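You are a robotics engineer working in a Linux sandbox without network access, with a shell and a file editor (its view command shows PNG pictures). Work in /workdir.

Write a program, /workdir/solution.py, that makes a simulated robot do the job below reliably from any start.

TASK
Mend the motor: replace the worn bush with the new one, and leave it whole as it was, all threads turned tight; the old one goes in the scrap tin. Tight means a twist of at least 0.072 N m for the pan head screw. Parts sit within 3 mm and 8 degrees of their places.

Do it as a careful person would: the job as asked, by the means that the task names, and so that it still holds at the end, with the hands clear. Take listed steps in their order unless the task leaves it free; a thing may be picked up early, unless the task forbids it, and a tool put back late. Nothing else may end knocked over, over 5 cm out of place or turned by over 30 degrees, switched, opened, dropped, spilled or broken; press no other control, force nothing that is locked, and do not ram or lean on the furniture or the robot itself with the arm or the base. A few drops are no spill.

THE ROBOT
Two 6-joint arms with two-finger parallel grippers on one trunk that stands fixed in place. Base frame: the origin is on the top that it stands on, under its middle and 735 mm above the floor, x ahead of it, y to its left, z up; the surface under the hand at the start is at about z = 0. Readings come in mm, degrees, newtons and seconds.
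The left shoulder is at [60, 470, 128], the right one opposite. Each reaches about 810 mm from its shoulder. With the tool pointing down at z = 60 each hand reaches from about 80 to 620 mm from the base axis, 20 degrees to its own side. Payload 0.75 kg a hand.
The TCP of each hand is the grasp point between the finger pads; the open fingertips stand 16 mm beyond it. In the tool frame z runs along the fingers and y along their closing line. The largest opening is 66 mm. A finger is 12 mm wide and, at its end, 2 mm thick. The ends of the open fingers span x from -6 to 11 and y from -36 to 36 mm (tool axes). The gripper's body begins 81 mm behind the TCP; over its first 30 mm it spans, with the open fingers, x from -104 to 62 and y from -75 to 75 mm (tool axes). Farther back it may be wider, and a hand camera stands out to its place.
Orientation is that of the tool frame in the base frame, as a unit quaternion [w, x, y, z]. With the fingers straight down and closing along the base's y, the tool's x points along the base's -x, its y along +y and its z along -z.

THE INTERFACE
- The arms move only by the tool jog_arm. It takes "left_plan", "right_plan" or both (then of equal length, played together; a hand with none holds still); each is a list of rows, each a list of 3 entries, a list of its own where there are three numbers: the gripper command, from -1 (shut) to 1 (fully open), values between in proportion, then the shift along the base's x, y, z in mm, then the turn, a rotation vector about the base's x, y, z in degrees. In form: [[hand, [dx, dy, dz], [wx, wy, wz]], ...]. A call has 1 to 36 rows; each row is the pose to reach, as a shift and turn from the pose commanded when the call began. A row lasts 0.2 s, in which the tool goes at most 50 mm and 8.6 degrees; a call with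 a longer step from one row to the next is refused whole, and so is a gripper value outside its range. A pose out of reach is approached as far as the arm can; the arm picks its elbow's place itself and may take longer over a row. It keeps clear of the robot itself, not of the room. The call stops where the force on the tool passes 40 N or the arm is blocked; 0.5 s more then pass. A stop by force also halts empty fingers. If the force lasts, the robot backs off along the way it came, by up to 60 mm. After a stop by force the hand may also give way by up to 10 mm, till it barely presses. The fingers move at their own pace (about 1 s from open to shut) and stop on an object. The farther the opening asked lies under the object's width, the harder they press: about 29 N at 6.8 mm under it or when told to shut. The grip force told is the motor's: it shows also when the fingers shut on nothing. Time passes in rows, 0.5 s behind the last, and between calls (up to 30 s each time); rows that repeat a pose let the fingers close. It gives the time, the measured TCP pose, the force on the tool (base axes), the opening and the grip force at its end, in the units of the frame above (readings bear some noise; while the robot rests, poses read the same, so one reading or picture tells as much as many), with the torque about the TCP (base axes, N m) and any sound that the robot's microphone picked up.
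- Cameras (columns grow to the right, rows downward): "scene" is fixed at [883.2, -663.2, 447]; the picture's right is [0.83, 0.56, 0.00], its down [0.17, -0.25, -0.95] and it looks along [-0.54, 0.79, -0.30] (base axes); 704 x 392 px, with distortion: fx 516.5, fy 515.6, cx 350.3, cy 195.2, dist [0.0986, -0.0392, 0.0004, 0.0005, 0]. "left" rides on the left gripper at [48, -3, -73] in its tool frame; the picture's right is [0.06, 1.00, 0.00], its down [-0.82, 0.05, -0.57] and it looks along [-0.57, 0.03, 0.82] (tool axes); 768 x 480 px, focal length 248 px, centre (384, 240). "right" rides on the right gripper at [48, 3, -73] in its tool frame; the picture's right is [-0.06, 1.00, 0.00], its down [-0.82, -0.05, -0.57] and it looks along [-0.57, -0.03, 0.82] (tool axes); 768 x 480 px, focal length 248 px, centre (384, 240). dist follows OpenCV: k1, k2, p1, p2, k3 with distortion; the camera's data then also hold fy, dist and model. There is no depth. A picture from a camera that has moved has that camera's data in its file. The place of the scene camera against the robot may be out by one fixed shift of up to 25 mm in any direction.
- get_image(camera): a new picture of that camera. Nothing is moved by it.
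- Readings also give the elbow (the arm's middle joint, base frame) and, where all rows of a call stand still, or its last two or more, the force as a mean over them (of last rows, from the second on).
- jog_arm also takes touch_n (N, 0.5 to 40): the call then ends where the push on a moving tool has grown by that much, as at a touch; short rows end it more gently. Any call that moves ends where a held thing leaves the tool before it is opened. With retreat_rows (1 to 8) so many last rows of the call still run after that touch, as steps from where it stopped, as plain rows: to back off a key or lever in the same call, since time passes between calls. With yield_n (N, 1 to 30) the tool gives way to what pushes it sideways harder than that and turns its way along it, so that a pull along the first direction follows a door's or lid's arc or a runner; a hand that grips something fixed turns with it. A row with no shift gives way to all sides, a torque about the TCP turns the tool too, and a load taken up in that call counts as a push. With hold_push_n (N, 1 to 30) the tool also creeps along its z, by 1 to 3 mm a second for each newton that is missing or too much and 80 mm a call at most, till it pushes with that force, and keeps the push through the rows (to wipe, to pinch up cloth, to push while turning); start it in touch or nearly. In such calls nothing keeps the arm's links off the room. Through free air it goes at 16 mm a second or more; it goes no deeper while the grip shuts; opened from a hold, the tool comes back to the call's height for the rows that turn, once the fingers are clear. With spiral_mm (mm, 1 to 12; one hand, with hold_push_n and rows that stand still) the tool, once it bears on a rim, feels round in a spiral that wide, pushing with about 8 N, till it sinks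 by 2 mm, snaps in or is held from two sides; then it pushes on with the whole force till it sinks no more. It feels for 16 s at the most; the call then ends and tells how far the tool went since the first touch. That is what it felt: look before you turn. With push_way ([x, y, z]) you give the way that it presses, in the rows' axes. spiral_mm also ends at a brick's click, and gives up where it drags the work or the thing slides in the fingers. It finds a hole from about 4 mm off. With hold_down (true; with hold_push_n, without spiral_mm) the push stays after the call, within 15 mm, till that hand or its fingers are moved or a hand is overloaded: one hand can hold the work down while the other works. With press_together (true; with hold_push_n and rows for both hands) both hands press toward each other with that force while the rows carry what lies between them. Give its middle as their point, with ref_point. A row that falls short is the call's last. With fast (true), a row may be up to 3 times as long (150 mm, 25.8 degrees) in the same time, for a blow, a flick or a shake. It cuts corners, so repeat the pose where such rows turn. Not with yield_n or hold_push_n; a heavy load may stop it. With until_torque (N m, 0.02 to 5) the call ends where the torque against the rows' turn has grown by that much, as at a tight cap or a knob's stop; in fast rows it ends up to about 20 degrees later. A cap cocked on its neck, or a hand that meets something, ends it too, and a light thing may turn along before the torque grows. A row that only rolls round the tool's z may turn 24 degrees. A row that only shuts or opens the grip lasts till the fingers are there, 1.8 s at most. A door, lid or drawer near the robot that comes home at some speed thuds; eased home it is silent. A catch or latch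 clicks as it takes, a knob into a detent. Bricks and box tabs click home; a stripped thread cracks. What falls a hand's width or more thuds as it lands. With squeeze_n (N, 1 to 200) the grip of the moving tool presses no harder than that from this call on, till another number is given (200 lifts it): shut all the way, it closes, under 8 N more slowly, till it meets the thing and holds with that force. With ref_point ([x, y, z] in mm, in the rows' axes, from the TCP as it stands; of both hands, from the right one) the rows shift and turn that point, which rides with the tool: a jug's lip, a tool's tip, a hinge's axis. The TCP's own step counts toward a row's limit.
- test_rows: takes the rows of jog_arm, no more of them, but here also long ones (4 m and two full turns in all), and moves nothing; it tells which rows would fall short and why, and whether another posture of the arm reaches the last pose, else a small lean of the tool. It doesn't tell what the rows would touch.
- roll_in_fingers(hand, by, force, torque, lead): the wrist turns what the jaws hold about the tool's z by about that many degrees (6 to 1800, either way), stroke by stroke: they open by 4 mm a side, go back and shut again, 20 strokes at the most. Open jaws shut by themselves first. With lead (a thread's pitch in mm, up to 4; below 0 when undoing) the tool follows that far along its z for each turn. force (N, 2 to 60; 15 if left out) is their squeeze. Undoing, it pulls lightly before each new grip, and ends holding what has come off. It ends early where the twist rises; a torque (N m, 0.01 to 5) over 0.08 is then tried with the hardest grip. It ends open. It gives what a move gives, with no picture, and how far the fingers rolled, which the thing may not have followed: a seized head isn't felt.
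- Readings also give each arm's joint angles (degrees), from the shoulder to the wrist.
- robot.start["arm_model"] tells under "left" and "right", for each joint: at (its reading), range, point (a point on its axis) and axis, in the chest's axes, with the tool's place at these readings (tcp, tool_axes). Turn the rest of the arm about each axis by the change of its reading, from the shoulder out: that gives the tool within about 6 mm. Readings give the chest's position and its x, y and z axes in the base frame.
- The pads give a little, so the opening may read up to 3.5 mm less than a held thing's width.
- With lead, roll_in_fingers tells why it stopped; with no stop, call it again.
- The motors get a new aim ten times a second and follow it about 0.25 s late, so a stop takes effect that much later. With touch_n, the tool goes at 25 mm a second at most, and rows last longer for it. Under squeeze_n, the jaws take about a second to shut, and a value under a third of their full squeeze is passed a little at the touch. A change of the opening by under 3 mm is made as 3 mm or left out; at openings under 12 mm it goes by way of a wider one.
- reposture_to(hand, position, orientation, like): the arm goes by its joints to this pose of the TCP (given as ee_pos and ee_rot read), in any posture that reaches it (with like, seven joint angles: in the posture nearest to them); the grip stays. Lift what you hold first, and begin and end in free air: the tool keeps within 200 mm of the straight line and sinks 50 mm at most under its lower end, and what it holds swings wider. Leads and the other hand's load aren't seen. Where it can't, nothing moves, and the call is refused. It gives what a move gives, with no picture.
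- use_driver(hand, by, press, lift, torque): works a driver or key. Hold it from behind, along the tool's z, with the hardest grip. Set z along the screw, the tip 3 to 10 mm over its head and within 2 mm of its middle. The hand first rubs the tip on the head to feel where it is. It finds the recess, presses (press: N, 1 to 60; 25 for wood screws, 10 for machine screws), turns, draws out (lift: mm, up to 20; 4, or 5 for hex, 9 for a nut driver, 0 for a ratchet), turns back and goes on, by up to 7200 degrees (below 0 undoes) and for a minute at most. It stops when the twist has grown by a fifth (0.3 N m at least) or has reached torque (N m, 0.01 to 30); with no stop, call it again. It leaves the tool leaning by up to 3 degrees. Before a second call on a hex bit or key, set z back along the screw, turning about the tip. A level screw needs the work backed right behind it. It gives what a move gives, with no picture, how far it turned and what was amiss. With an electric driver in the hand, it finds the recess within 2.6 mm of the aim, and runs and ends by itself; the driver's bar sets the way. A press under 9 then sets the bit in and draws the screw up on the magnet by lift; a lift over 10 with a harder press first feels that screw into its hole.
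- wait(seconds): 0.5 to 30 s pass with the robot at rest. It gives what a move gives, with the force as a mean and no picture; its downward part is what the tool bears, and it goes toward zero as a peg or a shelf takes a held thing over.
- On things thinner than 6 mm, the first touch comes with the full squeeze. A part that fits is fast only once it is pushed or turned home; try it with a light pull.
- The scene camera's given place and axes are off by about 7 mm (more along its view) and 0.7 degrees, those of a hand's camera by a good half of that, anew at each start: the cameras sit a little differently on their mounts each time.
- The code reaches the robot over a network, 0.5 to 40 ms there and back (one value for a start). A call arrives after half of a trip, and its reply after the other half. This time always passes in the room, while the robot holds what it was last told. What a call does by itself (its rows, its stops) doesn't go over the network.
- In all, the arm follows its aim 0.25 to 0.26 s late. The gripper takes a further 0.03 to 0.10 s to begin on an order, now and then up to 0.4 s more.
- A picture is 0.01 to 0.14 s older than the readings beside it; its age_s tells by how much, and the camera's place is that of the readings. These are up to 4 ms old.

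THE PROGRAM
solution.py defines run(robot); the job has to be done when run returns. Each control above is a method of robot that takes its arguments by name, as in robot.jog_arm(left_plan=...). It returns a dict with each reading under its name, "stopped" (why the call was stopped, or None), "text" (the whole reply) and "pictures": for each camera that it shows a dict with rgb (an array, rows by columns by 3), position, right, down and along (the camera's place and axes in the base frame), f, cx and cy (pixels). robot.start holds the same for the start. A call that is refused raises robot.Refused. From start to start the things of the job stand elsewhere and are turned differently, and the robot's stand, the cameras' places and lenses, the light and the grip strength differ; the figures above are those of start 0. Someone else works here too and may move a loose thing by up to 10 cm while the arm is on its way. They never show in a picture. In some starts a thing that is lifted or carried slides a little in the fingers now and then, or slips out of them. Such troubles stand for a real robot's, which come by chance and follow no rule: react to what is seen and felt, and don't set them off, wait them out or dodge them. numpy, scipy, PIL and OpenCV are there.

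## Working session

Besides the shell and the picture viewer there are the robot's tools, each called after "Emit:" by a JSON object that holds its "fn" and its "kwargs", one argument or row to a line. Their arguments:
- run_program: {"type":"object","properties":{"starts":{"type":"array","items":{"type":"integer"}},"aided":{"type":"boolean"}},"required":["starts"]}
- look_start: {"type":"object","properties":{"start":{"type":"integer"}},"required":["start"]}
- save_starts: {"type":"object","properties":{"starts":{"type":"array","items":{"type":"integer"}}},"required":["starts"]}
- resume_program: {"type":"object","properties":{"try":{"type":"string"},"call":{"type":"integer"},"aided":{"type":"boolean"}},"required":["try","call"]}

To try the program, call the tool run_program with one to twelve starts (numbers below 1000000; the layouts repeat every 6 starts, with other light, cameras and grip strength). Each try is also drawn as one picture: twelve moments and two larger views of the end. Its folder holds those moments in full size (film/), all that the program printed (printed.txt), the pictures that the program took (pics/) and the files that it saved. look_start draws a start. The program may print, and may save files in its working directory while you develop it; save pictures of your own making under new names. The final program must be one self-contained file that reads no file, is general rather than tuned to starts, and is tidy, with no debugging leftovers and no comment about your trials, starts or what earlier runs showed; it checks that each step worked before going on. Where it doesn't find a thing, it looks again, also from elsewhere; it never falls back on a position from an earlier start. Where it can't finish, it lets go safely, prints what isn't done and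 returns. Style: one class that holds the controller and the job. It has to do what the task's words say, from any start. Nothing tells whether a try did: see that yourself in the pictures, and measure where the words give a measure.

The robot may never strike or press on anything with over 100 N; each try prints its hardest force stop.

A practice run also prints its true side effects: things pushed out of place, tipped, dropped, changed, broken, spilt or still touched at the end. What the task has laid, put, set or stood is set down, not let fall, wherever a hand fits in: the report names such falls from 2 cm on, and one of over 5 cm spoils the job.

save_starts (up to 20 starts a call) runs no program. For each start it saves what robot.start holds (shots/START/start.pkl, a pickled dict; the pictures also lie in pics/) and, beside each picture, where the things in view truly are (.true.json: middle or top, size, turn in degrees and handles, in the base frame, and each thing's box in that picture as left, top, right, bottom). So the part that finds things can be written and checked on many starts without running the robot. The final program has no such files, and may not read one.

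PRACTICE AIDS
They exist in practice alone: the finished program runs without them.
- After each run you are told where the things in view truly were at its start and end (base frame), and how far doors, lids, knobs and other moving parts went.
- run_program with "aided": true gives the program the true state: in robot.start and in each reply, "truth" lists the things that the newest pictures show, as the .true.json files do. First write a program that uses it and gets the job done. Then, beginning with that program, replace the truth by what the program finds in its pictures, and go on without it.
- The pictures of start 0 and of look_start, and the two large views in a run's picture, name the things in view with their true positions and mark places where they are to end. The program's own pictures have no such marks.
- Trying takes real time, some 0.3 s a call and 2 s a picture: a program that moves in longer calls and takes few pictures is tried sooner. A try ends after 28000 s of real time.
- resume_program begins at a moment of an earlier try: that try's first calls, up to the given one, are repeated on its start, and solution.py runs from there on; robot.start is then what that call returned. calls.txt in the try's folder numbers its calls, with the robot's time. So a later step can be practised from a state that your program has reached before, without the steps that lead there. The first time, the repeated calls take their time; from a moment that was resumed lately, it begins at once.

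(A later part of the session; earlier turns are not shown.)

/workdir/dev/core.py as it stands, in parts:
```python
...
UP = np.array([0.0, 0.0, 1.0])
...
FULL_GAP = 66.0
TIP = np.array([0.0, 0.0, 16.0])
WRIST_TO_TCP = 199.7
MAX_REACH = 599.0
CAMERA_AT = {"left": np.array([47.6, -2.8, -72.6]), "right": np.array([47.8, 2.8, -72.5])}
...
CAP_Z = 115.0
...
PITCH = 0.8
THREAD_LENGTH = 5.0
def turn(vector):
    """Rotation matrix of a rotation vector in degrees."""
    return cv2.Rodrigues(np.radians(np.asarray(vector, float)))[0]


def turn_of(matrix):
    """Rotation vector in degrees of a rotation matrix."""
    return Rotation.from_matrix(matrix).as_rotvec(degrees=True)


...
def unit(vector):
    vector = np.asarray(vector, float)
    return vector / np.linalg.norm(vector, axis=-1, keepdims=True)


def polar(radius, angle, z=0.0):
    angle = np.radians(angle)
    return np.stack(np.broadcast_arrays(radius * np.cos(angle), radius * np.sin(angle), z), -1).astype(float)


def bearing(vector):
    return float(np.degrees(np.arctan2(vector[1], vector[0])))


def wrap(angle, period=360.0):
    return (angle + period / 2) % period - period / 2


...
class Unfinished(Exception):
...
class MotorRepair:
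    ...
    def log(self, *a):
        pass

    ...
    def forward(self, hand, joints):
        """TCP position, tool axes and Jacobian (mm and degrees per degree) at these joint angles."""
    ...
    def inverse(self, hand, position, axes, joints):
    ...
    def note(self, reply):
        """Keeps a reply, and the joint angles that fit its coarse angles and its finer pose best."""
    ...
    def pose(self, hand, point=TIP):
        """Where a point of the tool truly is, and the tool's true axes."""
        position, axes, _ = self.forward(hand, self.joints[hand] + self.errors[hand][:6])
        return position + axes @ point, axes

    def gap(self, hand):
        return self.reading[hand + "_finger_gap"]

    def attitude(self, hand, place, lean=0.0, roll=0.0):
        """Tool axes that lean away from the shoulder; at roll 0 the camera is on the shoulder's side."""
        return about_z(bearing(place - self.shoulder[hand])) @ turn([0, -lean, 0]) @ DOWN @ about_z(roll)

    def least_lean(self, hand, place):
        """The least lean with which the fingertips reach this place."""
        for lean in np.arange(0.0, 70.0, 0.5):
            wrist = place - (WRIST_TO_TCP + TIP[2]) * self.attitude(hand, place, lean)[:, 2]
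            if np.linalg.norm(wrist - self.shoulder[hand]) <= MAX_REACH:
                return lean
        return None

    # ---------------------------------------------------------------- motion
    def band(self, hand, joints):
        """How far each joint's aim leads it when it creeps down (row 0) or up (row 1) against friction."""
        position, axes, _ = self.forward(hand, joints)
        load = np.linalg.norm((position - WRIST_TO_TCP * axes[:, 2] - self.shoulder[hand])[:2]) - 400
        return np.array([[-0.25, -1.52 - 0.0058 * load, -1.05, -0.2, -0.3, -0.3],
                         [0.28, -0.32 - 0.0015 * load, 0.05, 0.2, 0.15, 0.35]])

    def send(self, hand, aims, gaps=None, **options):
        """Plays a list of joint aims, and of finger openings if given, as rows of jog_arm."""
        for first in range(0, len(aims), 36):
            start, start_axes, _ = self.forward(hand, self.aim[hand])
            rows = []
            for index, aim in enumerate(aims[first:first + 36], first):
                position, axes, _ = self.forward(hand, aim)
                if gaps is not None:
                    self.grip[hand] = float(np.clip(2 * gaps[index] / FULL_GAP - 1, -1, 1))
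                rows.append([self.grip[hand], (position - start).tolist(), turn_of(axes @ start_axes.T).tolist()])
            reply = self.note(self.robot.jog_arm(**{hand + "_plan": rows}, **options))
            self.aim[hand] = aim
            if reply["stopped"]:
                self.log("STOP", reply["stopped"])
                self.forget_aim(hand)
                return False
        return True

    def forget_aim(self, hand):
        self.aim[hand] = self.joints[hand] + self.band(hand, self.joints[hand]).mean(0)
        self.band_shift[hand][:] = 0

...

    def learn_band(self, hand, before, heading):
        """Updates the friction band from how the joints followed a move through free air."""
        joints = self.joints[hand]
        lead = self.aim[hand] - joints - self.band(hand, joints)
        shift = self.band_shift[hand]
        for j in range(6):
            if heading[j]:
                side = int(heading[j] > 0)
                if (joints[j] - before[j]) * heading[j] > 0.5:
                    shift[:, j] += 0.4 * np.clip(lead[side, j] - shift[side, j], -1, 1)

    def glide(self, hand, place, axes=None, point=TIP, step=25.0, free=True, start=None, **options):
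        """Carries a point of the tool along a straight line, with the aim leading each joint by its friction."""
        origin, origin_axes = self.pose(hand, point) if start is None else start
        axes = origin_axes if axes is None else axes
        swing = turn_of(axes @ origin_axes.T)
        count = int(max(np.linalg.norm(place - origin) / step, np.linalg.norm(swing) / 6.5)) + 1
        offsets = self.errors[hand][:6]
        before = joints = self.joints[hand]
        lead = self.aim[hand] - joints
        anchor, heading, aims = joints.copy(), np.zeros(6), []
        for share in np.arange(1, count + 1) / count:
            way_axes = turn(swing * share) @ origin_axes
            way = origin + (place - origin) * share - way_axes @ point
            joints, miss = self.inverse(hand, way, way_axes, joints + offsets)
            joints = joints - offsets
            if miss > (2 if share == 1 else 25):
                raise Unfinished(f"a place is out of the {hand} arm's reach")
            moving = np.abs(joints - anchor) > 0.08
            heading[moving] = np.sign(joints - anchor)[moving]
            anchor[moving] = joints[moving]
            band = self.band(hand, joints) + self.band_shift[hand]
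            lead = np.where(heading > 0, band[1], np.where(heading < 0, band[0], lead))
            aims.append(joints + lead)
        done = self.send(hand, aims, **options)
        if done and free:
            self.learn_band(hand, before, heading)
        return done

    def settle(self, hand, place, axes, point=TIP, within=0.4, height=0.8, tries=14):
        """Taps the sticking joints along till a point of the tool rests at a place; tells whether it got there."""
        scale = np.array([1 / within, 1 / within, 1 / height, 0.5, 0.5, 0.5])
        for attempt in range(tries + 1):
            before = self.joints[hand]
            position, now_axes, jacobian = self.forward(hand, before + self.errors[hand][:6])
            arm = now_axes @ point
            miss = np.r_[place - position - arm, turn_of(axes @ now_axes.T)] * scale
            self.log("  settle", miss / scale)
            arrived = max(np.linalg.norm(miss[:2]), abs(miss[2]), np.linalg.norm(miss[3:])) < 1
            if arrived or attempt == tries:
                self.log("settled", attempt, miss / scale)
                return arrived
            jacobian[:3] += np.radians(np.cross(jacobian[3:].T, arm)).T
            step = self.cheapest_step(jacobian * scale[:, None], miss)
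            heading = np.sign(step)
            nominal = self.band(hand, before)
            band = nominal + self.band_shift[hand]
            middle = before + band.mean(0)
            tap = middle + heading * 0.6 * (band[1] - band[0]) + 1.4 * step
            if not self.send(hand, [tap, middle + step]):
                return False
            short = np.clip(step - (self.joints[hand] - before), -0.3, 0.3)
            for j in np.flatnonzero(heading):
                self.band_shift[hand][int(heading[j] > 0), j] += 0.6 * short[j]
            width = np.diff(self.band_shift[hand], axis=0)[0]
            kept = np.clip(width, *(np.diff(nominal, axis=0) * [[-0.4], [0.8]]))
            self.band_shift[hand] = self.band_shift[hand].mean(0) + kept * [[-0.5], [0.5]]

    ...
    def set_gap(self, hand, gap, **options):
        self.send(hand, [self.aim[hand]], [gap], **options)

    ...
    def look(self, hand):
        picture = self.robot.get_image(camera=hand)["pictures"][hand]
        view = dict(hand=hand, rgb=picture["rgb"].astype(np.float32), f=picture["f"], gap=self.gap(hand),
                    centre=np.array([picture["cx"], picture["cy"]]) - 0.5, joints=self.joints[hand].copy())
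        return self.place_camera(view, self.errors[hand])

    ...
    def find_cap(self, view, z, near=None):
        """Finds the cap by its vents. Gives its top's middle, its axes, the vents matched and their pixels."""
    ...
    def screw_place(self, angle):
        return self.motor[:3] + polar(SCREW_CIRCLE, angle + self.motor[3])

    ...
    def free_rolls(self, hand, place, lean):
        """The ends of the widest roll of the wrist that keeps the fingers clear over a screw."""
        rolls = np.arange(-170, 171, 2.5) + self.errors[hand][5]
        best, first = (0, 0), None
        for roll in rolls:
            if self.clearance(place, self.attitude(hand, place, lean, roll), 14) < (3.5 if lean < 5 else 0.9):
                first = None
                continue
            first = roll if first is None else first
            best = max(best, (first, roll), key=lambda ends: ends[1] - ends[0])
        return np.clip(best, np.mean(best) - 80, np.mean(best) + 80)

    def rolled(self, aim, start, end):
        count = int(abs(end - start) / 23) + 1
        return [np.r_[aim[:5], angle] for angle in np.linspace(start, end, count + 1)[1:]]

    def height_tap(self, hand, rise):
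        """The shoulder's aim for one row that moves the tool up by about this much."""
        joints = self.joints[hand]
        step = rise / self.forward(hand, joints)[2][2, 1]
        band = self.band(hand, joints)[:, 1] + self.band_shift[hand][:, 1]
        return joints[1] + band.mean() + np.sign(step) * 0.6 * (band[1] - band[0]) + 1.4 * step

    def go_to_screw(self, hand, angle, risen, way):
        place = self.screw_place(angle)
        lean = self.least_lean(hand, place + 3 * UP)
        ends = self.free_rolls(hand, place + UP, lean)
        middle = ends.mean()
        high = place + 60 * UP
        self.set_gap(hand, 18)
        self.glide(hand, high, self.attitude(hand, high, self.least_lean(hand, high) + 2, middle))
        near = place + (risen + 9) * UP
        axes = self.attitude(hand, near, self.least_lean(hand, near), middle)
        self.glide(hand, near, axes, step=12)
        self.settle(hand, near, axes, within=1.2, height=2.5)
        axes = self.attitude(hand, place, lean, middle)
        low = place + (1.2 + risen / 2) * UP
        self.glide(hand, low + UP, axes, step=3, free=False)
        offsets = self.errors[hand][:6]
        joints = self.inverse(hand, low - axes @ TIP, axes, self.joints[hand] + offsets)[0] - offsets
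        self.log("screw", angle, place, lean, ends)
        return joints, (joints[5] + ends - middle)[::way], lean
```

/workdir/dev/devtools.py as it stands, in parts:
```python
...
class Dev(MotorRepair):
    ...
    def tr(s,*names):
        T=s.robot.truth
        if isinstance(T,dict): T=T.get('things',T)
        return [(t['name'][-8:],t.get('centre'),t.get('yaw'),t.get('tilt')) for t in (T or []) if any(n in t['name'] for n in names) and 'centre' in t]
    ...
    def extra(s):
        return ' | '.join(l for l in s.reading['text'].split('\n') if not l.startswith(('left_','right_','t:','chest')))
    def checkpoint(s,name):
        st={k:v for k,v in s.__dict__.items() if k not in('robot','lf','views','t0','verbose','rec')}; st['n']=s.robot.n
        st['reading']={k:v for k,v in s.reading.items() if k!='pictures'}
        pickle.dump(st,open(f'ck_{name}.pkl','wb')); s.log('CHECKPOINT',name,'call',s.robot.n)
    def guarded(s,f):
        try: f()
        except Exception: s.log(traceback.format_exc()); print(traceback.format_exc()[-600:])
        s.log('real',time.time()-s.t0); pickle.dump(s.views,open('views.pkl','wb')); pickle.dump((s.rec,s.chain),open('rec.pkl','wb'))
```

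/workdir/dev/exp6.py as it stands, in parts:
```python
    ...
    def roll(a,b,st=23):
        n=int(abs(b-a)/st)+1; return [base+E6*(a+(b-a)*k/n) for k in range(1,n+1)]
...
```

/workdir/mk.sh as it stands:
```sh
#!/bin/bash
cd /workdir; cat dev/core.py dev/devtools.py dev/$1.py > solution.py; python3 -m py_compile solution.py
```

```bash
cd /workdir
python3 - <<'EOF'
p='/workdir/dev/core.py'; s=open(p).read()
s=s[:s.index("    def go_to_screw")]
s=s.replace("def least_lean(self, hand, place):","def least_lean(self, hand, place, reach=MAX_REACH):").replace("<= MAX_REACH:","<= reach:")
s=s.replace("14) < (3.5 if lean < 5 else 0.9):","15) < (3.0 if lean < 8 else 1.0):")
s+='''    def relean(self, hand, place, lean):
        """The tool's present axes with another lean, as they would be over this place."""
        now, axes = self.pose(hand)
        upright = self.attitude(hand, now, np.degrees(np.arcsin(axes[:, 2] @ unit((now - self.shoulder[hand]) * [1, 1, 0]))))
        return self.attitude(hand, place, lean, bearing(upright.T @ axes[:, 0]))

    def rise(self, hand, z):
        """Lifts the fingertips straight up to a height, leaning the tool only as its reach demands."""
        while (place := self.pose(hand)[0])[2] < z - 8:
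            place = np.r_[place[:2], min(z, place[2] + 25)]
            now = np.degrees(np.arccos(-self.pose(hand)[1][2, 2]))
            if not self.glide(hand, place, self.relean(hand, place, max(now, self.least_lean(hand, place))), step=10, free=False):
                break

    def sight_cap(self, hand):
        found = self.find_cap(self.look(hand), CAP_Z, self.motor[:3])
        if found is not None:
            self.log("cap moved", found[0] - self.motor[:3], turn_of(found[1]), len(found[2]))
            self.motor[:2] = found[0][:2]
            self.motor[3] += wrap(bearing(found[1][:, 0]) - self.motor[3], 90)
        return found

    def straddle_screw(self, hand, angle, risen):
        """Brings the open fingers down round a screw's head. Gives the joints there and the ends of a stroke."""
        place = self.screw_place(angle)
        lean = self.least_lean(hand, place + UP, 574.0)
        if lean > 8:
            lean = self.least_lean(hand, place + UP, 593.0)
        ends = self.free_rolls(hand, place + UP, lean)
        middle = ends.mean()
        self.set_gap(hand, 19)
        if np.linalg.norm((self.pose(hand)[0] - place)[:2]) > 12:
            self.rise(hand, CAP_Z + 60)
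            high = place + 60 * UP
            self.glide(hand, high, self.attitude(hand, high, max(lean, self.least_lean(hand, high)), middle))
            self.sight_cap(hand)
            place = self.screw_place(angle)
        near = place + (risen + 9) * UP
        axes = self.attitude(hand, near, max(lean, self.least_lean(hand, near)), middle)
        self.glide(hand, near, axes, step=12)
        self.settle(hand, near, axes, within=1.2, height=3.0)
        axes = self.attitude(hand, place, lean, middle)
        low = place + (1.5 + risen / 2) * UP
        self.glide(hand, low, axes, step=3, free=False)
        offsets = self.errors[hand][:6]
        joints = self.inverse(hand, low - axes @ TIP, axes, self.joints[hand] + offsets)[0] - offsets
        self.log("screw", angle, place, lean, ends, self.pose(hand)[0] - place)
        return joints, joints[5] + ends - middle, lean

    def turn_screw(self, hand, angle, way, total, risen, hard=0):
        """Turns a screw in (way 1) or out (-1) by strokes of the wrist; the first strokes take the hard grip."""
        done, strokes = 0.0, 0
        for _ in range(5):
            joints, ends, lean = self.straddle_screw(hand, angle, np.clip(risen - way * done / 360 * PITCH, 0, THREAD_LENGTH))
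            start, end = ends[::way]
            rest = joints + (self.band(hand, joints) + self.band_shift[hand]).mean(0)
            floor = CAP_Z + 7 * np.sin(np.radians(lean))
            held, misses, at = False, 0, self.aim[hand][5]
            while done < total and misses < 3:
                top = CAP_Z + 2.5 + 0.8 * np.clip(risen - way * done / 360 * PITCH, 0, THREAD_LENGTH)
                z = self.pose(hand)[0][2]
                aims = [np.r_[rest[:5], at]]
                if held:
                    aims += self.rolled(rest, at, end) + [np.r_[rest[:5], end]]
                    done, strokes, at = done + abs(end - at), strokes + 1, end
                gaps = [(self.grip[hand] + 1) * FULL_GAP / 2] * len(aims)
                aims += [aims[-1]] + self.rolled(rest, at, start)
                at, closing, tap = start, np.r_[rest[:5], start], np.r_[rest[:5], start]
                mode = " "
                if lean > 8 or misses:
                    edge = (self.band(hand, joints) + self.band_shift[hand])[1, 1]
                    closing[1] = tap[1] = self.joints[hand][1] + edge + 0.1 * (z - floor + 4)
                    mode = "P"
                elif z > floor + 0.8 * (top - floor) or (way > 0 and z < floor + 0.4):
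                    tap[1] = self.height_tap(hand, floor + 0.45 * (top - floor) - z)
                    mode = "T"
                aims += [tap, closing]
                gaps += [15] * (len(aims) - len(gaps)) + [0 if strokes < hard else 5.5]
                self.send(hand, aims + [closing], gaps)
                held = 7 < self.gap(hand) < 10.5
                misses = 0 if held else misses + 1
                self.log(f"{strokes} {done:.0f} top {top - CAP_Z:.1f} {mode}", self.pose(hand)[0] - self.screw_place(angle), self.gap(hand), self.reading[hand + "_gripper_force"])
            self.set_gap(hand, 15)
            self.send(hand, [np.r_[rest[:5], at]] + self.rolled(rest, at, joints[5]))
            if done >= total:
                return
            self.set_gap(hand, 19)
            self.rise(hand, CAP_Z + 24)
            self.sight_cap(hand)
        raise Unfinished("a screw's head could not be gripped")
'''
open(p,'w').write(s)
EOF
cat > dev/exp11.py <<'EOF'

def run(robot):
    s=Dev(robot,'/workdir/runs/017_start0/ck_u225.pkl'); s.guarded(lambda: go(s))
def go(s):
    h='right'
    for ang in (45,315,135):
        s.turn_screw(h,ang,-1,2600,0,2); s.rise(h,175); s.look(h); s.log(s.tr('head','customer')); s.checkpoint(f'u{ang}')
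EOF
./mk.sh exp11
```

```text
(no output)
```

Emit:
{"fn": "resume_program", "kwargs": {
  "try": "017_start0",
  "call": 49,
  "aided": true
}}

```text
start 0: the program ran to its end; ended at 162 s after 17 calls; force stops 0; side effects: mo motor is still touched; picture: runs/020_start0/film.png
truly, at the start (base frame, mm): new bush middle [480.0, 100.0, 22.0], turned 90.0 degrees; vented end cap middle [430.0, -50.0, 104.0], turned 90.0 degrees; pan head screw middle [405.0, -75.0, 110.0], turned 90.0 degrees; pan head screw middle [455.0, -75.0, 110.0], turned 90.0 degrees; pan head screw middle [455.0, -25.0, 110.0], turned 90.0 degrees; scrap tin top [390.0, 250.0, 16.0], turned 90.0 degrees; motor leaflet middle [170.0, -113.0, 133.0], turned 88.0 degrees; customer motor middle [415.0, -50.0, 87.0], turned 90.0 degrees; motor service board middle [460.0, -50.0, 19.0], turned 90.0 degrees; scrap tin middle [390.0, 250.0, 23.0], turned 90.0 degrees; service screwdriver middle [560.0, 240.0, 27.0], turned -90.0 degrees
truly, at the end (base frame, mm): new bush middle [480.0, 100.0, 22.0], turned 90.0 degrees; vented end cap middle [431.0, -50.0, 104.0], turned 90.0 degrees; pan head screw middle [406.0, -25.0, 110.0], turned 90.0 degrees; pan head screw middle [405.0, -76.0, 115.0], turned 112.0 degrees; pan head screw middle [456.0, -76.0, 110.0], turned 90.0 degrees; pan head screw middle [457.0, -25.0, 111.0], turned -116.0 degrees; scrap tin top [390.0, 250.0, 16.0], turned 90.0 degrees; customer motor middle [416.0, -50.0, 87.0], turned 90.0 degrees; motor service board middle [460.0, -50.0, 19.0], turned 90.0 degrees; scrap tin middle [390.0, 250.0, 23.0], turned 90.0 degrees; service screwdriver middle [560.0, 240.0, 27.0], turned -90.0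 degrees; motor leaflet middle [170.0, -113.0, 133.0], turned 88.0 degrees; swing gear board middle [428.0, -107.0, -261.0], turned 90.0 degrees
ng
                                                        ~~~~~~~~~~~~^^^^^^^^^^^^^^^^^^^^
  File "solution.py", line 202, in send
    reply = self.note(self.robot.jog_arm(**{hand + "_plan": rows}, **options))
                      ~~~~~~~~~~~~~~~~~~^^^^^^^^^^^^^^^^^^^^^^^^^^^^^^^^^^^^^
  File "solution.py", line 558, in g
    o=f(**kw); s.n+=1
    return self._answer()
           ~~~~~~~~~~~~^^
Refused: row 1 steps farther than a row can; nothing moved
```

```bash
cd /workdir && ./L 300 | sed 's/^\[[0-9]* //; s/  */ /g'
```

```text
127s] cap moved [-0.34 0.37 -0.28] [ 0.18 -0.18 0.14] 27
130s] settled 1 [-0.99 0.02 0.63 -0.33 0.12 0.08]
131s] screw 45 [451.75 -20.79 115. ] 10.5 [129.59 177.09] [0.46 0.07 3.61]
133s] 0 0 top 2.5 P [1. 0.51 0.74] 7.8 29.5
137s] 1 48 top 2.5 P [1.32 0.61 0.84] 7.8 29.1
140s] 2 95 top 2.6 P [2.03 1.02 0.95] 8.2 19.5
144s] 3 142 top 2.7 P [2.04 0.79 0.85] 8.2 20.6
148s] 4 190 top 2.8 P [1.43 0.26 0.73] 8.0 20.7
151s] 5 238 top 2.8 P [1.63 0.53 0.74] 8.0 20.4
155s] 6 285 top 2.9 P [1.28 1.03 5.58] 5.9 2.3
157s] 6 285 top 3.0 P [0.29 3.41 4.57] 5.5 0.1
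160s] 6 285 top 3.0 P [2.66 1.44 4.7 ] 7.4 7.3
162s] STOP stopped in row 4 (right hand): the held thing left the tool; the commanded pose is now the measured one
162s] 7 332 top 3.0 P [-0.7 1.7 6.15] 5.0 0.1
162s] Traceback (most recent call last):
 File "solution.py", line 592, in guarded
 try: f()
 ~^^
 File "solution.py", line 597, in <lambda>
 s=Dev(robot,'/workdir/runs/017_start0/ck_u225.pkl'); s.guarded(lambda: go(s))
 ~~^^^
 File "solution.py", line 601, in go
 s.turn_screw(h,ang,-1,2600,0,2); s.rise(h,175); s.look(h); s.log(s.tr('head','customer')); s.checkpoint(f'u{ang}')
 ~~~~~~~~~~~~^^^^^^^^^^^^^^^^^^^
 File "solution.py", line 537, in turn_screw
 self.send(hand, aims + [closing], gaps)
 ~~~~~~~~~^^^^^^^^^^^^^^^^^^^^^^^^^^^^^^
 File "solution.py", line 573, in send
 q0=s.joints[hand].copy(); a0=s.aim[hand].copy(); ok=super().send(hand,aims,gaps,**o); r=s.reading
 ~~~~~~~~~~~~^^^^^^^^^^^^^^^^^^^^
 File "solution.py", line 202, in send
 reply = self.note(self.robot.jog_arm(**{hand + "_plan": rows}, **options))
 ~~~~~~~~~~~~~~~~~~^^^^^^^^^^^^^^^^^^^^^^^^^^^^^^^^^^^^^
 File "solution.py", line 558, in g
 o=f(**kw); s.n+=1
 return self._answer()
 ~~~~~~~~~~~~^^
Refused: row 1 steps farther than a row can; nothing moved

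162s] real 43.5
```

```bash
cd /workdir && python3 - <<'EOF'
p='/workdir/dev/core.py'; s=open(p).read()
a=s.index("    def forget_aim"); b=s.index("    def learn_band")
s=s[:a]+'''    def hold_here(self, hand):
        """Gives the arm an absolute aim that holds it where it stands, after the robot moved the aim by itself."""
        self.band_shift[hand][:] = 0
        self.aim[hand] = self.joints[hand] + self.band(hand, self.joints[hand]).mean(0)
        self.fix_aim(hand)

    def fix_aim(self, hand):
        position, axes, _ = self.forward(hand, self.aim[hand])
        try:
            self.note(self.robot.reposture_to(hand=hand, position=position.tolist(),
                                              orientation=np.roll(Rotation.from_matrix(axes).as_quat(), 1).tolist()))
        except self.robot.Refused as refusal:
            self.log("REFUSED", refusal)
            self.aim[hand] = self.joints[hand].copy()

'''+s[b:]
s=s.replace("self.forget_aim(hand)","self.hold_here(hand)")
s=s.replace("""            floor = CAP_Z + 7 *""","""            if lean > 8:
                rest[1:3] += 0.5
            floor = CAP_Z + 7 *""")
s=s.replace("""                if lean > 8 or misses:
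                    edge = (self.band(hand, joints) + self.band_shift[hand])[1, 1]
                    closing[1] = tap[1] = self.joints[hand][1] + edge + 0.1 * (z - floor + 4)
                    mode = "P"
                elif z > floor + 0.8 * (top - floor) or (way > 0 and z < floor + 0.4):
                    tap[1] = self.height_tap(hand, floor + 0.45 * (top - floor) - z)
                    mode = "T"
                aims += [tap, closing]""","""                if z > floor + 0.8 * (top - floor) or (way > 0 and lean <= 8 and z < floor + 0.4):
                    tap[1] = self.height_tap(hand, floor + 0.45 * (top - floor) - z)
                    mode = "T"
                aims += [tap] + [closing] * (1 if mode == " " else 2)""")
s=s.replace("""                self.send(hand, aims + [closing], gaps)
                held = 7 < self.gap(hand) < 10.5
""","""                if not self.send(hand, aims + [closing], gaps):
                    break
                held = 7 < self.gap(hand) < 10.5 and self.reading[hand + "_gripper_force"] > 12
""").replace("misses < 3:","misses < 2:").replace("for _ in range(5):\n            joints, ends","for _ in range(10):\n            joints, ends")
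s=s.replace("""            self.send(hand, [np.r_[rest[:5], at]] + self.rolled(rest, at, joints[5]))""","""            self.send(hand, self.rolled(self.aim[hand], self.aim[hand][5], joints[5]))""")
open(p,'w').write(s)
EOF
./mk.sh exp11
```

```text
(no output)
```

Emit:
{"fn": "resume_program", "kwargs": {
  "try": "017_start0",
  "call": 49,
  "aided": true
}}

```text
start 0: the program ran to its end; ended at 461 s after 171 calls; force stops 0; side effects: none; picture: runs/021_start0/film.png
truly, at the start (base frame, mm): new bush middle [480.0, 100.0, 22.0], turned 90.0 degrees; vented end cap middle [430.0, -50.0, 104.0], turned 90.0 degrees; pan head screw middle [405.0, -75.0, 110.0], turned 90.0 degrees; pan head screw middle [455.0, -75.0, 110.0], turned 90.0 degrees; pan head screw middle [455.0, -25.0, 110.0], turned 90.0 degrees; scrap tin top [390.0, 250.0, 16.0], turned 90.0 degrees; motor leaflet middle [170.0, -113.0, 133.0], turned 88.0 degrees; customer motor middle [415.0, -50.0, 87.0], turned 90.0 degrees; motor service board middle [460.0, -50.0, 19.0], turned 90.0 degrees; scrap tin middle [390.0, 250.0, 23.0], turned 90.0 degrees; service screwdriver middle [560.0, 240.0, 27.0], turned -90.0 degrees
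truly, at the end (base frame, mm): new bush middle [480.0, 100.0, 22.0], turned 90.0 degrees; oil slinger middle [431.0, -51.0, 114.0], turned 75.0 degrees; vented end cap middle [431.0, -50.0, 104.0], turned 90.0 degrees; pan head screw middle [405.0, -25.0, 110.0], turned 90.0 degrees; pan head screw middle [405.0, -76.0, 115.0], turned 132.0 degrees; pan head screw middle [456.0, -76.0, 110.0], turned 90.0 degrees; pan head screw middle [456.0, -25.0, 115.0], turned 79.0 degrees; scrap tin top [390.0, 250.0, 16.0], turned 90.0 degrees; customer motor middle [416.0, -50.0, 87.0], turned 90.0 degrees; motor service board middle [460.0, -50.0, 19.0], turned 90.0 degrees; scrap tin middle [390.0, 250.0, 23.0], turned 90.0 degrees; service screwdriver middle [560.0, 240.0, 27.0], turned -90.0 degrees; motor leaflet middle [170.0, -113.0, 133.0], turned 88.0 degrees
lip(risen - way * done / 360 * PITCH, 0, THREAD_LENGTH))
                         ~~~~~~~~~~~~~~~~~~~^^^^^^^^^^^^^^^^^^^^^^^^^^^^^^^^^^^^^^^^^^^^^^^^^^^^^^^^^^^^^^^^^^^^^^^^^^
  File "solution.py", line 497, in straddle_screw
    self.glide(hand, high, self.attitude(hand, high, max(lean, self.least_lean(hand, high)), middle))
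    ~~~~~~~~~~^^^^^^^^^^^^^^^^^^^^^^^^^^^^^^^^^^^^^^^^^^^^^^^^^^^^^^^^^^^^^^^^^^^^^^^^^^^^^^^^^^^^^^^
  File "solution.py", line 252, in glide
    raise Unfinished(f"a place is out of the {hand} arm's reach")
<run_path>.Unfinished: a place is out of the right arm's reach
```

```bash
cd /workdir && ./L 400 | sed 's/^\[[0-9]* //; s/  */ /g'
```

```text
127s] cap moved [-0.42 0.22 -0.41] [ 0.01 -0.51 0.13] 28
130s] settled 2 [-1.19 0.12 -0.93 -0.23 0.15 0.12]
132s] screw 45 [451.67 -20.94 115. ] 10.5 [129.59 177.09] [ 0.31 -0.21 4.71]
134s] 0 0 top 2.5 T [-0.33 -1.15 0.82] 7.6 29.3
138s] 1 48 top 2.5 [2.29 3.77 3.84] 0.0 23.2
140s] 1 48 top 2.6 T [-0.14 -0.62 0.83] 7.9 29.0
144s] 2 95 top 2.6 [-0.35 -0.46 2.32] 7.7 20.6
148s] 3 142 top 2.7 [ 0.48 -0.57 0.92] 8.3 10.7
150s] 3 142 top 2.8 [ 0.36 -0.63 0.82] 8.2 19.8
153s] 4 190 top 2.8 [-0.17 4.91 5.12] 5.2 0.0
156s] 4 190 top 2.8 T [ 0.79 -0.21 3.01] 7.6 20.2
160s] 5 238 top 2.8 T [ 0.24 -0.35 0.92] 8.2 21.0
163s] 6 285 top 2.9 [ 0.1 -1.19 0.74] 8.2 21.3
167s] 7 332 top 3.0 [-0.18 -1.69 1.01] 8.3 10.8
169s] 7 332 top 3.1 [ 0.4 -0.79 0.74] 8.3 10.7
173s] cap moved [ 0.88 -0.38 0.09] [ 0.39 -0.38 0.32] 18
175s] settled 0 [ 0.37 -0.42 -2.11 -0.35 0.07 0.19]
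176s] screw 45 [452.47 -21.24 115. ] 10.5 [129.59 177.09] [-0.54 0.33 4.44]
178s] 7 332 top 3.1 T [-0.51 -0.49 0.8 ] 8.3 10.4
180s] 7 332 top 3.1 [-1.7 -1.74 1.01] 8.3 10.7
185s] cap moved [-0.16 0.08 0.15] [ 0.32 -0.41 0.69] 18
186s] settled 0 [-0.45 -0.34 -1.56 -0.22 -0.08 0.25]
188s] screw 45 [452.15 -21. 115. ] 10.5 [129.59 177.09] [0.31 0.25 2.3 ]
190s] 7 332 top 3.1 [-0.23 -0.66 0.82] 8.0 20.4
194s] 8 380 top 3.1 [-0.21 -1.77 0.93] 8.3 10.3
196s] 8 380 top 3.2 [ 0.53 -0.29 0.94] 8.3 10.9
200s] cap moved [0.52 0.02 0.01] [ 0.41 -0.23 0.31] 18
202s] settled 0 [-0.17 0.08 -0.18 0.1 -0.28 0.06]
203s] screw 45 [452.84 -21.14 115. ] 10.5 [129.59 177.09] [-0.64 1.2 2.15]
205s] 8 380 top 3.2 [-0.31 -0.45 0.83] 8.0 19.0
208s] 9 428 top 3.2 [-0. -0.45 0.74] 8.0 19.6
212s] 10 475 top 3.3 [-0.16 -0.49 0.85] 8.2 19.9
216s] 11 522 top 3.3 [-0.12 -0.27 0.84] 8.0 20.1
219s] 12 570 top 3.4 [1.7 4.66 4.74] 4.6 0.0
221s] 12 570 top 3.5 T [ 0.52 -0.39 0.72] 8.0 20.7
225s] 13 618 top 3.5 [-0.09 -1.22 1.45] 8.2 21.1
229s] 14 665 top 3.6 [-0.32 -0.7 0.95] 8.2 21.1
232s] 15 712 top 3.7 [-0.05 -0.69 0.95] 8.2 19.5
236s] 16 760 top 3.8 [1.42 4.05 5.15] 4.6 0.1
238s] 16 760 top 3.9 T [ 0.47 -0.15 0.76] 8.0 21.4
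242s] 17 808 top 3.9 [ 0.39 -0.14 0.86] 8.0 21.7
245s] 18 855 top 3.9 [ 0.34 -0.29 0.76] 8.0 20.0
249s] 19 902 top 4.0 [ 0.29 -0.49 0.74] 8.4 10.8
251s] 19 902 top 4.1 [ 0.25 -0.42 0.74] 8.4 10.9
256s] cap moved [ 0.03 -0.44 0.36] [ 0.32 -0.1 0.23] 22
259s] settled 2 [-0.66 -0.64 -0.1 -0.28 -0.24 0.1 ]
261s] screw 45 [452.9 -21.62 115. ] 10.5 [129.59 177.09] [1.26 0.48 3.18]
263s] 19 902 top 4.1 [0.28 0.67 0.73] 8.3 10.9
265s] 19 902 top 4.1 [-0.62 -0.62 1.12] 8.3 11.2
270s] cap moved [0.12 0.1 0.18] [ 0.29 -0.26 0.29] 22
271s] settled 0 [-0.97 -0.68 -1.89 -0.34 0.14 -0.03]
273s] screw 45 [453. -21.49 115. ] 10.5 [129.59 177.09] [-0.71 -0.54 5.64]
275s] 19 902 top 4.1 T [-0.6 -0.78 1. ] 8.2 19.9
279s] 20 950 top 4.1 [-0.11 -0.06 1.99] 8.2 21.0
282s] 21 998 top 4.2 [-0.06 -0.54 0.93] 8.2 20.8
286s] 22 1045 top 4.3 [-1.2 -1.33 0.98] 8.0 20.6
289s] 23 1092 top 4.4 [-0.43 -0.72 0.93] 8.4 10.1
291s] 23 1092 top 4.4 [-0.68 -1.13 0.82] 8.4 11.1
296s] cap moved [-0.03 -0.04 -0.17] [ 0.19 -0.21 0.26] 22
297s] settled 0 [-0.61 -0.06 0.21 -0.2 0.01 -0.02]
298s] screw 45 [452.98 -21.54 115. ] 10.5 [129.59 177.09] [0.47 0.3 2.03]
301s] 23 1092 top 4.4 [-0.87 -1.19 1.08] 8.4 10.8
303s] 23 1092 top 4.4 [-0.34 -0.28 1.15] 8.4 10.6
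307s] cap moved [-0.1 0.09 0.19] [ 0.4 -0.53 0.45] 19
309s] settled 0 [ 0.04 0.35 -0.02 -0.02 -0.16 -0.05]
310s] screw 45 [452.8 -21.37 115. ] 10.5 [129.59 177.09] [-0.53 0.47 3.33]
312s] 23 1092 top 4.4 [-1.1 -1.65 0.79] 8.2 21.3
316s] 24 1140 top 4.4 [-1.21 -2.06 0.99] 8.2 20.6
319s] 25 1188 top 4.5 [-0.17 -0.79 1.42] 8.0 20.2
323s] 26 1235 top 4.6 [ 0.37 -0.39 0.92] 8.4 10.5
325s] 26 1235 top 4.7 [ 0.07 -0.68 0.92] 8.4 11.1
329s] cap moved [ 0.21 -0.25 -0.15] [ 0.34 -0.29 0.24] 19
331s] settled 0 [-0.88 0.35 0.1 0.18 -0.05 -0.11]
332s] screw 45 [453.11 -21.72 115. ] 10.5 [129.59 177.09] [ 0.16 -0.45 2.31]
334s] 26 1235 top 4.7 [-0.76 -0.65 0.73] 8.2 20.2
338s] 27 1282 top 4.7 [-0.76 -0.68 0.81] 8.0 20.2
342s] 28 1330 top 4.8 [-0.7 -0.18 0.92] 8.0 21.1
345s] 29 1378 top 4.9 [-1.23 -0.73 0.87] 8.0 20.9
348s] 30 1425 top 4.9 [-1.27 -0.42 0.94] 8.0 21.1
351s] 31 1472 top 5.0 [-1.03 -0.53 0.96] 8.0 20.8
355s] 32 1520 top 5.1 [-0.97 -1. 0.88] 8.0 20.7
358s] 33 1568 top 5.2 [-0.47 -1.04 1.02] 8.2 9.8
361s] 33 1568 top 5.3 [-0.45 -0.91 0.91] 7.9 19.3
364s] 34 1615 top 5.3 [-1.28 -0.91 1.04] 8.2 20.8
368s] 35 1662 top 5.4 [-0.78 -0.71 1.03] 8.0 20.8
371s] 36 1710 top 5.5 [-0.72 -0.56 1. ] 8.3 11.1
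373s] 36 1710 top 5.5 [-0.7 -0.34 0.84] 8.0 20.1
377s] 37 1758 top 5.5 [-0.94 -0.49 1.01] 8.2 20.3
380s] 38 1805 top 5.6 [-1.56 -1.18 1.07] 8.0 20.5
384s] 39 1852 top 5.7 [-0.58 -0.64 1.02] 8.0 21.0
387s] 40 1900 top 5.8 [-1.32 -0.72 0.93] 8.0 20.8
391s] 41 1948 top 5.9 [-0.92 -0.96 0.91] 8.0 20.7
395s] 42 1995 top 6.0 [-0.75 -0.62 0.9 ] 8.2 20.3
398s] 43 2042 top 6.0 [-1.26 -0.67 0.94] 8.0 20.9
402s] 44 2090 top 6.1 [-0.17 0.26 0.94] 8.0 20.0
406s] 45 2138 top 6.2 [-0.69 -0.34 0.91] 8.0 20.1
409s] 46 2185 top 6.3 [-0.85 -0.56 0.99] 8.0 20.3
413s] 47 2232 top 6.4 [-0.68 -0.41 1.01] 8.0 19.0
416s] 48 2280 top 6.5 [-0.58 -0.11 1. ] 8.3 11.4
419s] 48 2280 top 6.5 [-0.68 -0.17 0.96] 8.3 11.0
422s] cap moved [-0.32 0.31 0.26] [ 0.28 -0.21 0.54] 20
424s] settled 0 [-0.34 -0.22 -2.67 -0. 0.04 0.01]
426s] screw 45 [452.65 -21.28 115. ] 10.5 [129.59 177.09] [0.13 0.33 3.22]
428s] 48 2280 top 6.5 [-0.49 -0.56 1. ] 8.2 18.7
432s] 49 2328 top 6.5 [-0.35 -1.65 0.91] 8.0 19.6
436s] 50 2375 top 6.5 [-0.56 -0.76 2.52] 8.0 19.4
439s] 51 2422 top 6.5 [-0.34 -0.98 0.94] 8.0 17.4
443s] 52 2470 top 6.5 [-0.59 -1.08 2.1 ] 8.0 19.5
446s] 53 2518 top 6.5 [-0.9 -1.18 1.26] 8.2 10.5
448s] 53 2518 top 6.5 [-0.77 -0.83 0.93] 8.0 20.2
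452s] 54 2565 top 6.5 [-0.75 -0.72 2.01] 8.0 19.8
455s] 55 2612 top 6.5 [-0.05 -1.05 0.9 ] 8.3 10.0
460s] [('ad screw', [405.0, -25.0, 110.0], 90.0, 0), ('ad screw', [405.0, -76.0, 115.0], 132.0, 0), ('ad screw', [456.0, -76.0, 110.0], 90.0, 0), ('ad screw', [456.0, -25.0, 115.0], 79.0, 0), ('er motor', [416.0, -50.0, 87.0], 90.0, 0)]
460s] CHECKPOINT u45 call 219
461s] Traceback (most recent call last):
 File "solution.py", line 595, in guarded
 try: f()
 ~^^
 File "solution.py", line 600, in <lambda>
 s=Dev(robot,'/workdir/runs/017_start0/ck_u225.pkl'); s.guarded(lambda: go(s))
 ~~^^^
 File "solution.py", line 604, in go
 s.turn_screw(h,ang,-1,2600,0,2); s.rise(h,175); s.look(h); s.log(s.tr('head','customer')); s.checkpoint(f'u{ang}')
 ~~~~~~~~~~~~^^^^^^^^^^^^^^^^^^^
 File "solution.py", line 516, in turn_screw
 joints, ends, lean = self.straddle_screw(hand, angle, np.clip(risen - way * done / 360 * PITCH, 0, THREAD_LENGTH))
 ~~~~~~~~~~~~~~~~~~~^^^^^^^^^^^^^^^^^^^^^^^^^^^^^^^^^^^^^^^^^^^^^^^^^^^^^^^^^^^^^^^^^^^^^^^^^^
 File "solution.py", line 497, in straddle_screw
 self.glide(hand, high, self.attitude(hand, high, max(lean, self.least_lean(hand, high)), middle))
 ~~~~~~~~~~^^^^^^^^^^^^^^^^^^^^^^^^^^^^^^^^^^^^^^^^^^^^^^^^^^^^^^^^^^^^^^^^^^^^^^^^^^^^^^^^^^^^^^^
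 File "solution.py", line 252, in glide
 raise Unfinished(f"a place is out of the {hand} arm's reach")
<run_path>.Unfinished: a place is out of the right arm's reach

461s] real 391.48
```

```bash
cd /workdir
python3 - <<'EOF'
p='/workdir/dev/core.py'; s=open(p).read()
a=s.index("    def glide"); b=s.index("    def settle")
s=s[:a]+'''    def follow(self, hand, poses, point=TIP, free=True, **options):
        """Carries a point of the tool through poses, with the aim leading each joint by its friction."""
        offsets = self.errors[hand][:6]
        before = joints = self.joints[hand]
        lead = self.aim[hand] - joints
        anchor, heading, aims = joints.copy(), np.zeros(6), []
        for index, (place, axes) in enumerate(poses, 1):
            joints, miss = self.inverse(hand, place - axes @ point, axes, joints + offsets)
            joints = joints - offsets
            if miss > (2 if index == len(poses) else 25):
                raise Unfinished(f"a place is out of the {hand} arm's reach")
            moving = np.abs(joints - anchor) > 0.08
            heading[moving] = np.sign(joints - anchor)[moving]
            anchor[moving] = joints[moving]
            band = self.band(hand, joints) + self.band_shift[hand]
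            lead = np.where(heading > 0, band[1], np.where(heading < 0, band[0], lead))
            aims.append(joints + lead)
        done = self.send(hand, aims, **options)
        if done and free:
            self.learn_band(hand, before, heading)
        return done

    def glide(self, hand, place, axes=None, point=TIP, step=25.0, **options):
        """Carries a point of the tool along a straight line."""
        origin, origin_axes = self.pose(hand, point)
        swing = np.zeros(3) if axes is None else turn_of(axes @ origin_axes.T)
        count = int(max(np.linalg.norm(place - origin) / step, np.linalg.norm(swing) / 6.0)) + 1
        shares = np.arange(1, count + 1) / count
        poses = [(origin + (place - origin) * share, turn(swing * share) @ origin_axes) for share in shares]
        return self.follow(hand, poses, point, **options)

    def lean_and_roll(self, hand):
        place, axes = self.pose(hand)
        lean = np.degrees(np.arcsin(axes[:, 2] @ unit((place - self.shoulder[hand]) * [1, 1, 0])))
        roll = bearing(self.attitude(hand, place, lean).T @ axes[:, 0])
        return lean, self.joints[hand][5] + wrap(roll - self.joints[hand][5])

    def travel(self, hand, place, lean=0.0, roll=None, step=30.0, **options):
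        """Carries the fingertips along a straight line, leaning more than asked only where the reach demands."""
        origin, origin_axes = self.pose(hand)
        first = np.array(self.lean_and_roll(hand))
        last = np.array([max(lean, self.least_lean(hand, place)), first[1] if roll is None else roll])
        rest = turn_of(origin_axes @ self.attitude(hand, origin, *first).T)
        swing = np.linalg.norm(last - first) + abs(bearing(place - self.shoulder[hand]) - bearing(origin - self.shoulder[hand]))
        count = int(max(np.linalg.norm(place - origin) / step, swing / 6.5)) + 1
        poses = []
        for share in np.arange(1, count + 1) / count:
            way, (lean, roll) = origin + (place - origin) * share, first + (last - first) * share
            poses.append((way, turn(rest * (1 - share)) @ self.attitude(hand, way, max(lean, self.least_lean(hand, way)), roll)))
        return self.follow(hand, poses, **options)

    def rise(self, hand, z, step=12.0, **options):
        """Lifts the fingertips straight up to a height."""
        place = self.pose(hand)[0]
        return place[2] > z - 4 or self.travel(hand, np.r_[place[:2], z], self.lean_and_roll(hand)[0], step=step,
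                                               free=False, **options)

'''+s[b:]
a=s.index("    def relean"); b=s.index("    def sight_cap")
s=s[:a]+s[b:]
s=s.replace("self.glide(hand, high, self.attitude(hand, high, max(lean, self.least_lean(hand, high)), middle))","self.travel(hand, high, lean, middle)")
s=s.replace('held = 7 < self.gap(hand) < 10.5 and self.reading[hand + "_gripper_force"] > 12','held = 7.3 < self.gap(hand) < 10.5 and self.reading[hand + "_gripper_force"] > 8.5')
s=s.replace('''        for lean in np.arange(0.0, 70.0, 0.5):
            wrist = place - (WRIST_TO_TCP + TIP[2]) * self.attitude(hand, place, lean)[:, 2]
            if np.linalg.norm(wrist - self.shoulder[hand]) <= reach:
                return lean
        return None
''','''        way = place - self.shoulder[hand]
        leans = np.arange(0.0, 70.0, 0.25)
        tool = polar(WRIST_TO_TCP + TIP[2], leans)
        return leans[np.argmax(np.hypot(np.linalg.norm(way[:2]) - tool[:, 1], way[2] + tool[:, 0]) <= reach)]
''')
s=s.replace("MAX_REACH = 599.0","MAX_REACH = 596.0")
s=s.replace('self.log(f"{strokes} {done:.0f} top','self.log("" if not held or strokes % 5 == 0 else "  ", f"{strokes} {done:.0f} top')
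open(p,'w').write(s)
EOF
cat > dev/exp11.py <<'EOF'

def run(robot):
    s=Dev(robot,'/workdir/runs/021_start0/ck_u45.pkl'); s.guarded(lambda: go(s))
def go(s):
    h='right'
    for ang in (135,315):
        s.turn_screw(h,ang,-1,2600,0,2); s.rise(h,175); s.look(h); s.log(s.tr('head','customer')); s.checkpoint(f'u{ang}')
    s.verbose=True
    s.turn_screw(h,225,1,1200,5,0); s.rise(h,135); s.look(h); s.log(s.tr('head','customer')); s.checkpoint('t1')
EOF
./mk.sh exp11
```

```text
(no output)
```

Emit:
{"fn": "resume_program", "kwargs": {
  "try": "021_start0",
  "call": 219,
  "aided": true
}}

```text
start 0: the program ran to its end; ended at 753 s after 101 calls; force stops 0; side effects: none; picture: runs/022_start0/film.png
truly, at the start (base frame, mm): new bush middle [480.0, 100.0, 22.0], turned 90.0 degrees; vented end cap middle [430.0, -50.0, 104.0], turned 90.0 degrees; pan head screw middle [405.0, -75.0, 110.0], turned 90.0 degrees; pan head screw middle [455.0, -75.0, 110.0], turned 90.0 degrees; pan head screw middle [455.0, -25.0, 110.0], turned 90.0 degrees; scrap tin top [390.0, 250.0, 16.0], turned 90.0 degrees; motor leaflet middle [170.0, -113.0, 133.0], turned 88.0 degrees; customer motor middle [415.0, -50.0, 87.0], turned 90.0 degrees; motor service board middle [460.0, -50.0, 19.0], turned 90.0 degrees; scrap tin middle [390.0, 250.0, 23.0], turned 90.0 degrees; service screwdriver middle [560.0, 240.0, 27.0], turned -90.0 degrees
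truly, at the end (base frame, mm): new bush middle [480.0, 100.0, 22.0], turned 90.0 degrees; oil slinger middle [431.0, -51.0, 114.0], turned 77.0 degrees; vented end cap middle [430.0, -50.0, 104.0], turned 89.0 degrees; bush retainer middle [431.0, -51.0, 95.0], turned 89.0 degrees; pan head screw middle [405.0, -76.0, 112.0], turned 158.0 degrees; pan head screw middle [456.0, -77.0, 115.0], turned -71.0 degrees; pan head screw middle [456.0, -26.0, 115.0], turned 79.0 degrees; scrap tin top [390.0, 250.0, 16.0], turned 90.0 degrees; customer motor middle [416.0, -51.0, 87.0], turned 89.0 degrees; motor service board middle [460.0, -50.0, 19.0], turned 90.0 degrees; scrap tin middle [390.0, 250.0, 23.0], turned 90.0 degrees; motor leaflet middle [170.0, -113.0, 133.0], turned 88.0 degrees; service screwdriver middle [560.0, 240.0, 27.0], turned -90.0 degrees; swing gear board middle [428.0, -107.0, -261.0], turned 90.0 degrees
```

```bash
cd /workdir && ./L 400 | sed 's/^\[[0-9]* //; s/  */ /g' | grep -v "settle "
```

```text
464s] cap moved [ 0.47 0.15 -0.12] [0.43 0.06 0.06] 26
468s] settled 3 [ 0.67 -0.45 -0.11 -0.25 0.06 -0.15]
469s] screw 135 [402.42 -21.39 115. ] 7.0 [ 0.84 160.84] [-0.25 1.15 1.77]
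472s] 0 0 top 2.5 [-0.67 1.64 5.27] 0.0 20.2
475s] 0 0 top 2.5 T [-0.01 1.42 2.33] 7.4 29.0
487s] STOP stopped in row 7 (right hand): the held thing left the tool; the commanded pose is now the measured one
491s] cap moved [-0.46 -0.21 -0.17] [0.88 0.05 0.19] 12
494s] settled 1 [-0.21 -0.58 0.7 -0.01 0.37 -0.08]
495s] screw 135 [401.9 -21.66 115. ] 7.25 [ 0.84 160.84] [-1.6 0.65 2.1 ]
498s] 3 480 top 3.4 [-1.36 0.32 5.09] 5.8 0.1
510s] 5 800 top 3.6 [-0.84 0.14 3.47] 7.7 21.3
536s] 10 1600 top 5.1 [-1.76 0.87 2.87] 8.2 21.2
563s] 15 2400 top 6.5 [-1.64 0.92 4.71] 8.2 19.7
577s] [('ad screw', [403.0, -25.0, 115.0], 102.0, 0), ('ad screw', [404.0, -75.0, 115.0], 179.0, 0), ('ad screw', [455.0, -75.0, 110.0], 91.0, 0), ('ad screw', [454.0, -24.0, 115.0], 80.0, 0), ('er motor', [414.0, -50.0, 87.0], 90.0, 0)]
577s] CHECKPOINT u135 call 262
584s] cap moved [-1.56 1.34 -0.02] [0.02 0.04 0.98] 31
585s] settled 0 [-0.21 -0.58 1.52 0.07 -0.06 -0.18]
586s] screw 315 [451.76 -70.71 115. ] 6.0 [-150.41 9.59] [-0.28 0.17 1.63]
589s] 0 0 top 2.5 [-0.1 -0.48 1.4 ] 7.6 29.4
616s] 5 800 top 3.6 [ 0.37 -0.96 2.11] 8.0 20.3
642s] 10 1600 top 5.1 [ 1.73 -1.26 4.23] 8.0 20.2
669s] 15 2400 top 6.5 [ 2.01 -1.18 5.89] 8.0 19.2
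684s] [('ad screw', [405.0, -76.0, 115.0], -21.0, 0), ('ad screw', [456.0, -76.0, 115.0], -66.0, 0), ('ad screw', [456.0, -26.0, 115.0], 79.0, 0), ('er motor', [416.0, -51.0, 87.0], 90.0, 0)]
684s] CHECKPOINT u315 call 289
687s] cap moved [ 1.03 -2. -0.25] [0.33 0.04 0.05] 26
689s] settled 0 [-0.63 -0.57 -0.09 -0.17 0.05 0.21]
690s] screw 225 [401.47 -73.17 115. ] 0.0 [-76.66 83.34] [ 0.5 -0.24 3.69]
693s] 0 0 top 6.5 [-0.09 -0.46 5.86] 7.8 19.6
699s] 1 160 top 6.5 T [ 0.64 -0.86 4.64] 8.0 20.8
704s] 2 320 top 6.2 [ 1.66 -1.94 4.28] 8.2 19.9
709s] 3 480 top 5.9 [ 2. -2.22 3.96] 8.2 19.6
714s] 4 640 top 5.6 [-0.47 0.72 4.57] 7.4 20.6
720s] 5 800 top 5.4 T [ 0.78 -0.86 2.09] 8.0 20.3
725s] 6 960 top 5.1 [ 1.98 -2.8 3.3 ] 8.0 20.0
730s] STOP stopped in row 20 (right hand): the held thing left the tool; the commanded pose is now the measured one
736s] cap moved [-0.13 0.22 -0.05] [-0.02 0.01 -0.23] 16
740s] settled 3 [ 0.11 -0.6 0.42 -0.3 0.18 -0.1 ]
741s] screw 225 [401.22 -72.82 115. ] 0.0 [-75.41 84.59] [-0.2 0.76 -0.09]
745s] 7 1120 top 4.5 T [ 1.25 -1.92 3.21] 8.0 9.3
750s] 8 1280 top 4.5 [ 1.99 -2.46 3.69] 7.4 20.2
753s] [('ad screw', [405.0, -76.0, 112.0], 158.0, 0), ('ad screw', [456.0, -77.0, 115.0], -71.0, 0), ('ad screw', [456.0, -26.0, 115.0], 79.0, 0), ('er motor', [416.0, -51.0, 87.0], 89.0, 0)]
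753s] CHECKPOINT t1 call 320
753s] real 294.51
```

```bash
cd /workdir
cat > dev/exp12.py <<'EOF'

def run(robot):
    s=Dev(robot,'/workdir/runs/022_start0/ck_t1.pkl'); s.guarded(lambda: go(s))
def st(s):
    return [t[1:] for t in s.tr('head') if t[1][0]<430 and t[1][1]<-50]
def go(s):
    h='right'; ang=225
    q,ends,lean=s.straddle_screw(h,ang,2.2); a,b=q[5]-45,q[5]+45
    rest=q+(s.band(h,q)+s.band_shift[h]).mean(0)
    def m(tag):
        r=s.reading; R=s.pose(h)[1]; return f"{tag} tau {np.dot(r[h+'_moment'],R[:,2]):.3f} lag {s.aim[h][5]-s.joints[h][5]:.2f} gap {s.gap(h)} {r[h+'_gripper_force']} z {s.pose(h)[0][2]-115:.1f} {s.extra()[-60:] if 'sound' in s.extra() or 'crack' in s.extra() else ''}"
    s.set_gap(h,15); s.send(h,[rest]+s.rolled(rest,q[5],a))
    for i in range(2):
        s.send(h,s.rolled(rest,a,b)+[np.r_[rest[:5],b]]*5); s.log(m('free fwd'))
        s.send(h,s.rolled(rest,b,a)+[np.r_[rest[:5],a]]*5); s.log(m('free back'))
    for i,g in enumerate([5.5]*14+[0]*6):
        z=s.pose(h)[0][2]; e=np.r_[rest[:5],a]
        if not 115.7<z<116.8:
            t=e.copy(); t[1]=s.height_tap(h,116.2-z); s.send(h,[t,e])
        s.set_gap(h,g)
        s.send(h,s.rolled(rest,a,b)+[np.r_[rest[:5],b]]*5); x=m(f'grip {g}')
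        if i>7: s.look(h)
        s.log(x,st(s) if i>7 else '')
        s.set_gap(h,15); s.send(h,[np.r_[rest[:5],s.aim[h][5]]]+s.rolled(rest,s.aim[h][5],a))
    s.checkpoint('tight')
EOF
./mk.sh exp12
```

```text
(no output)
```

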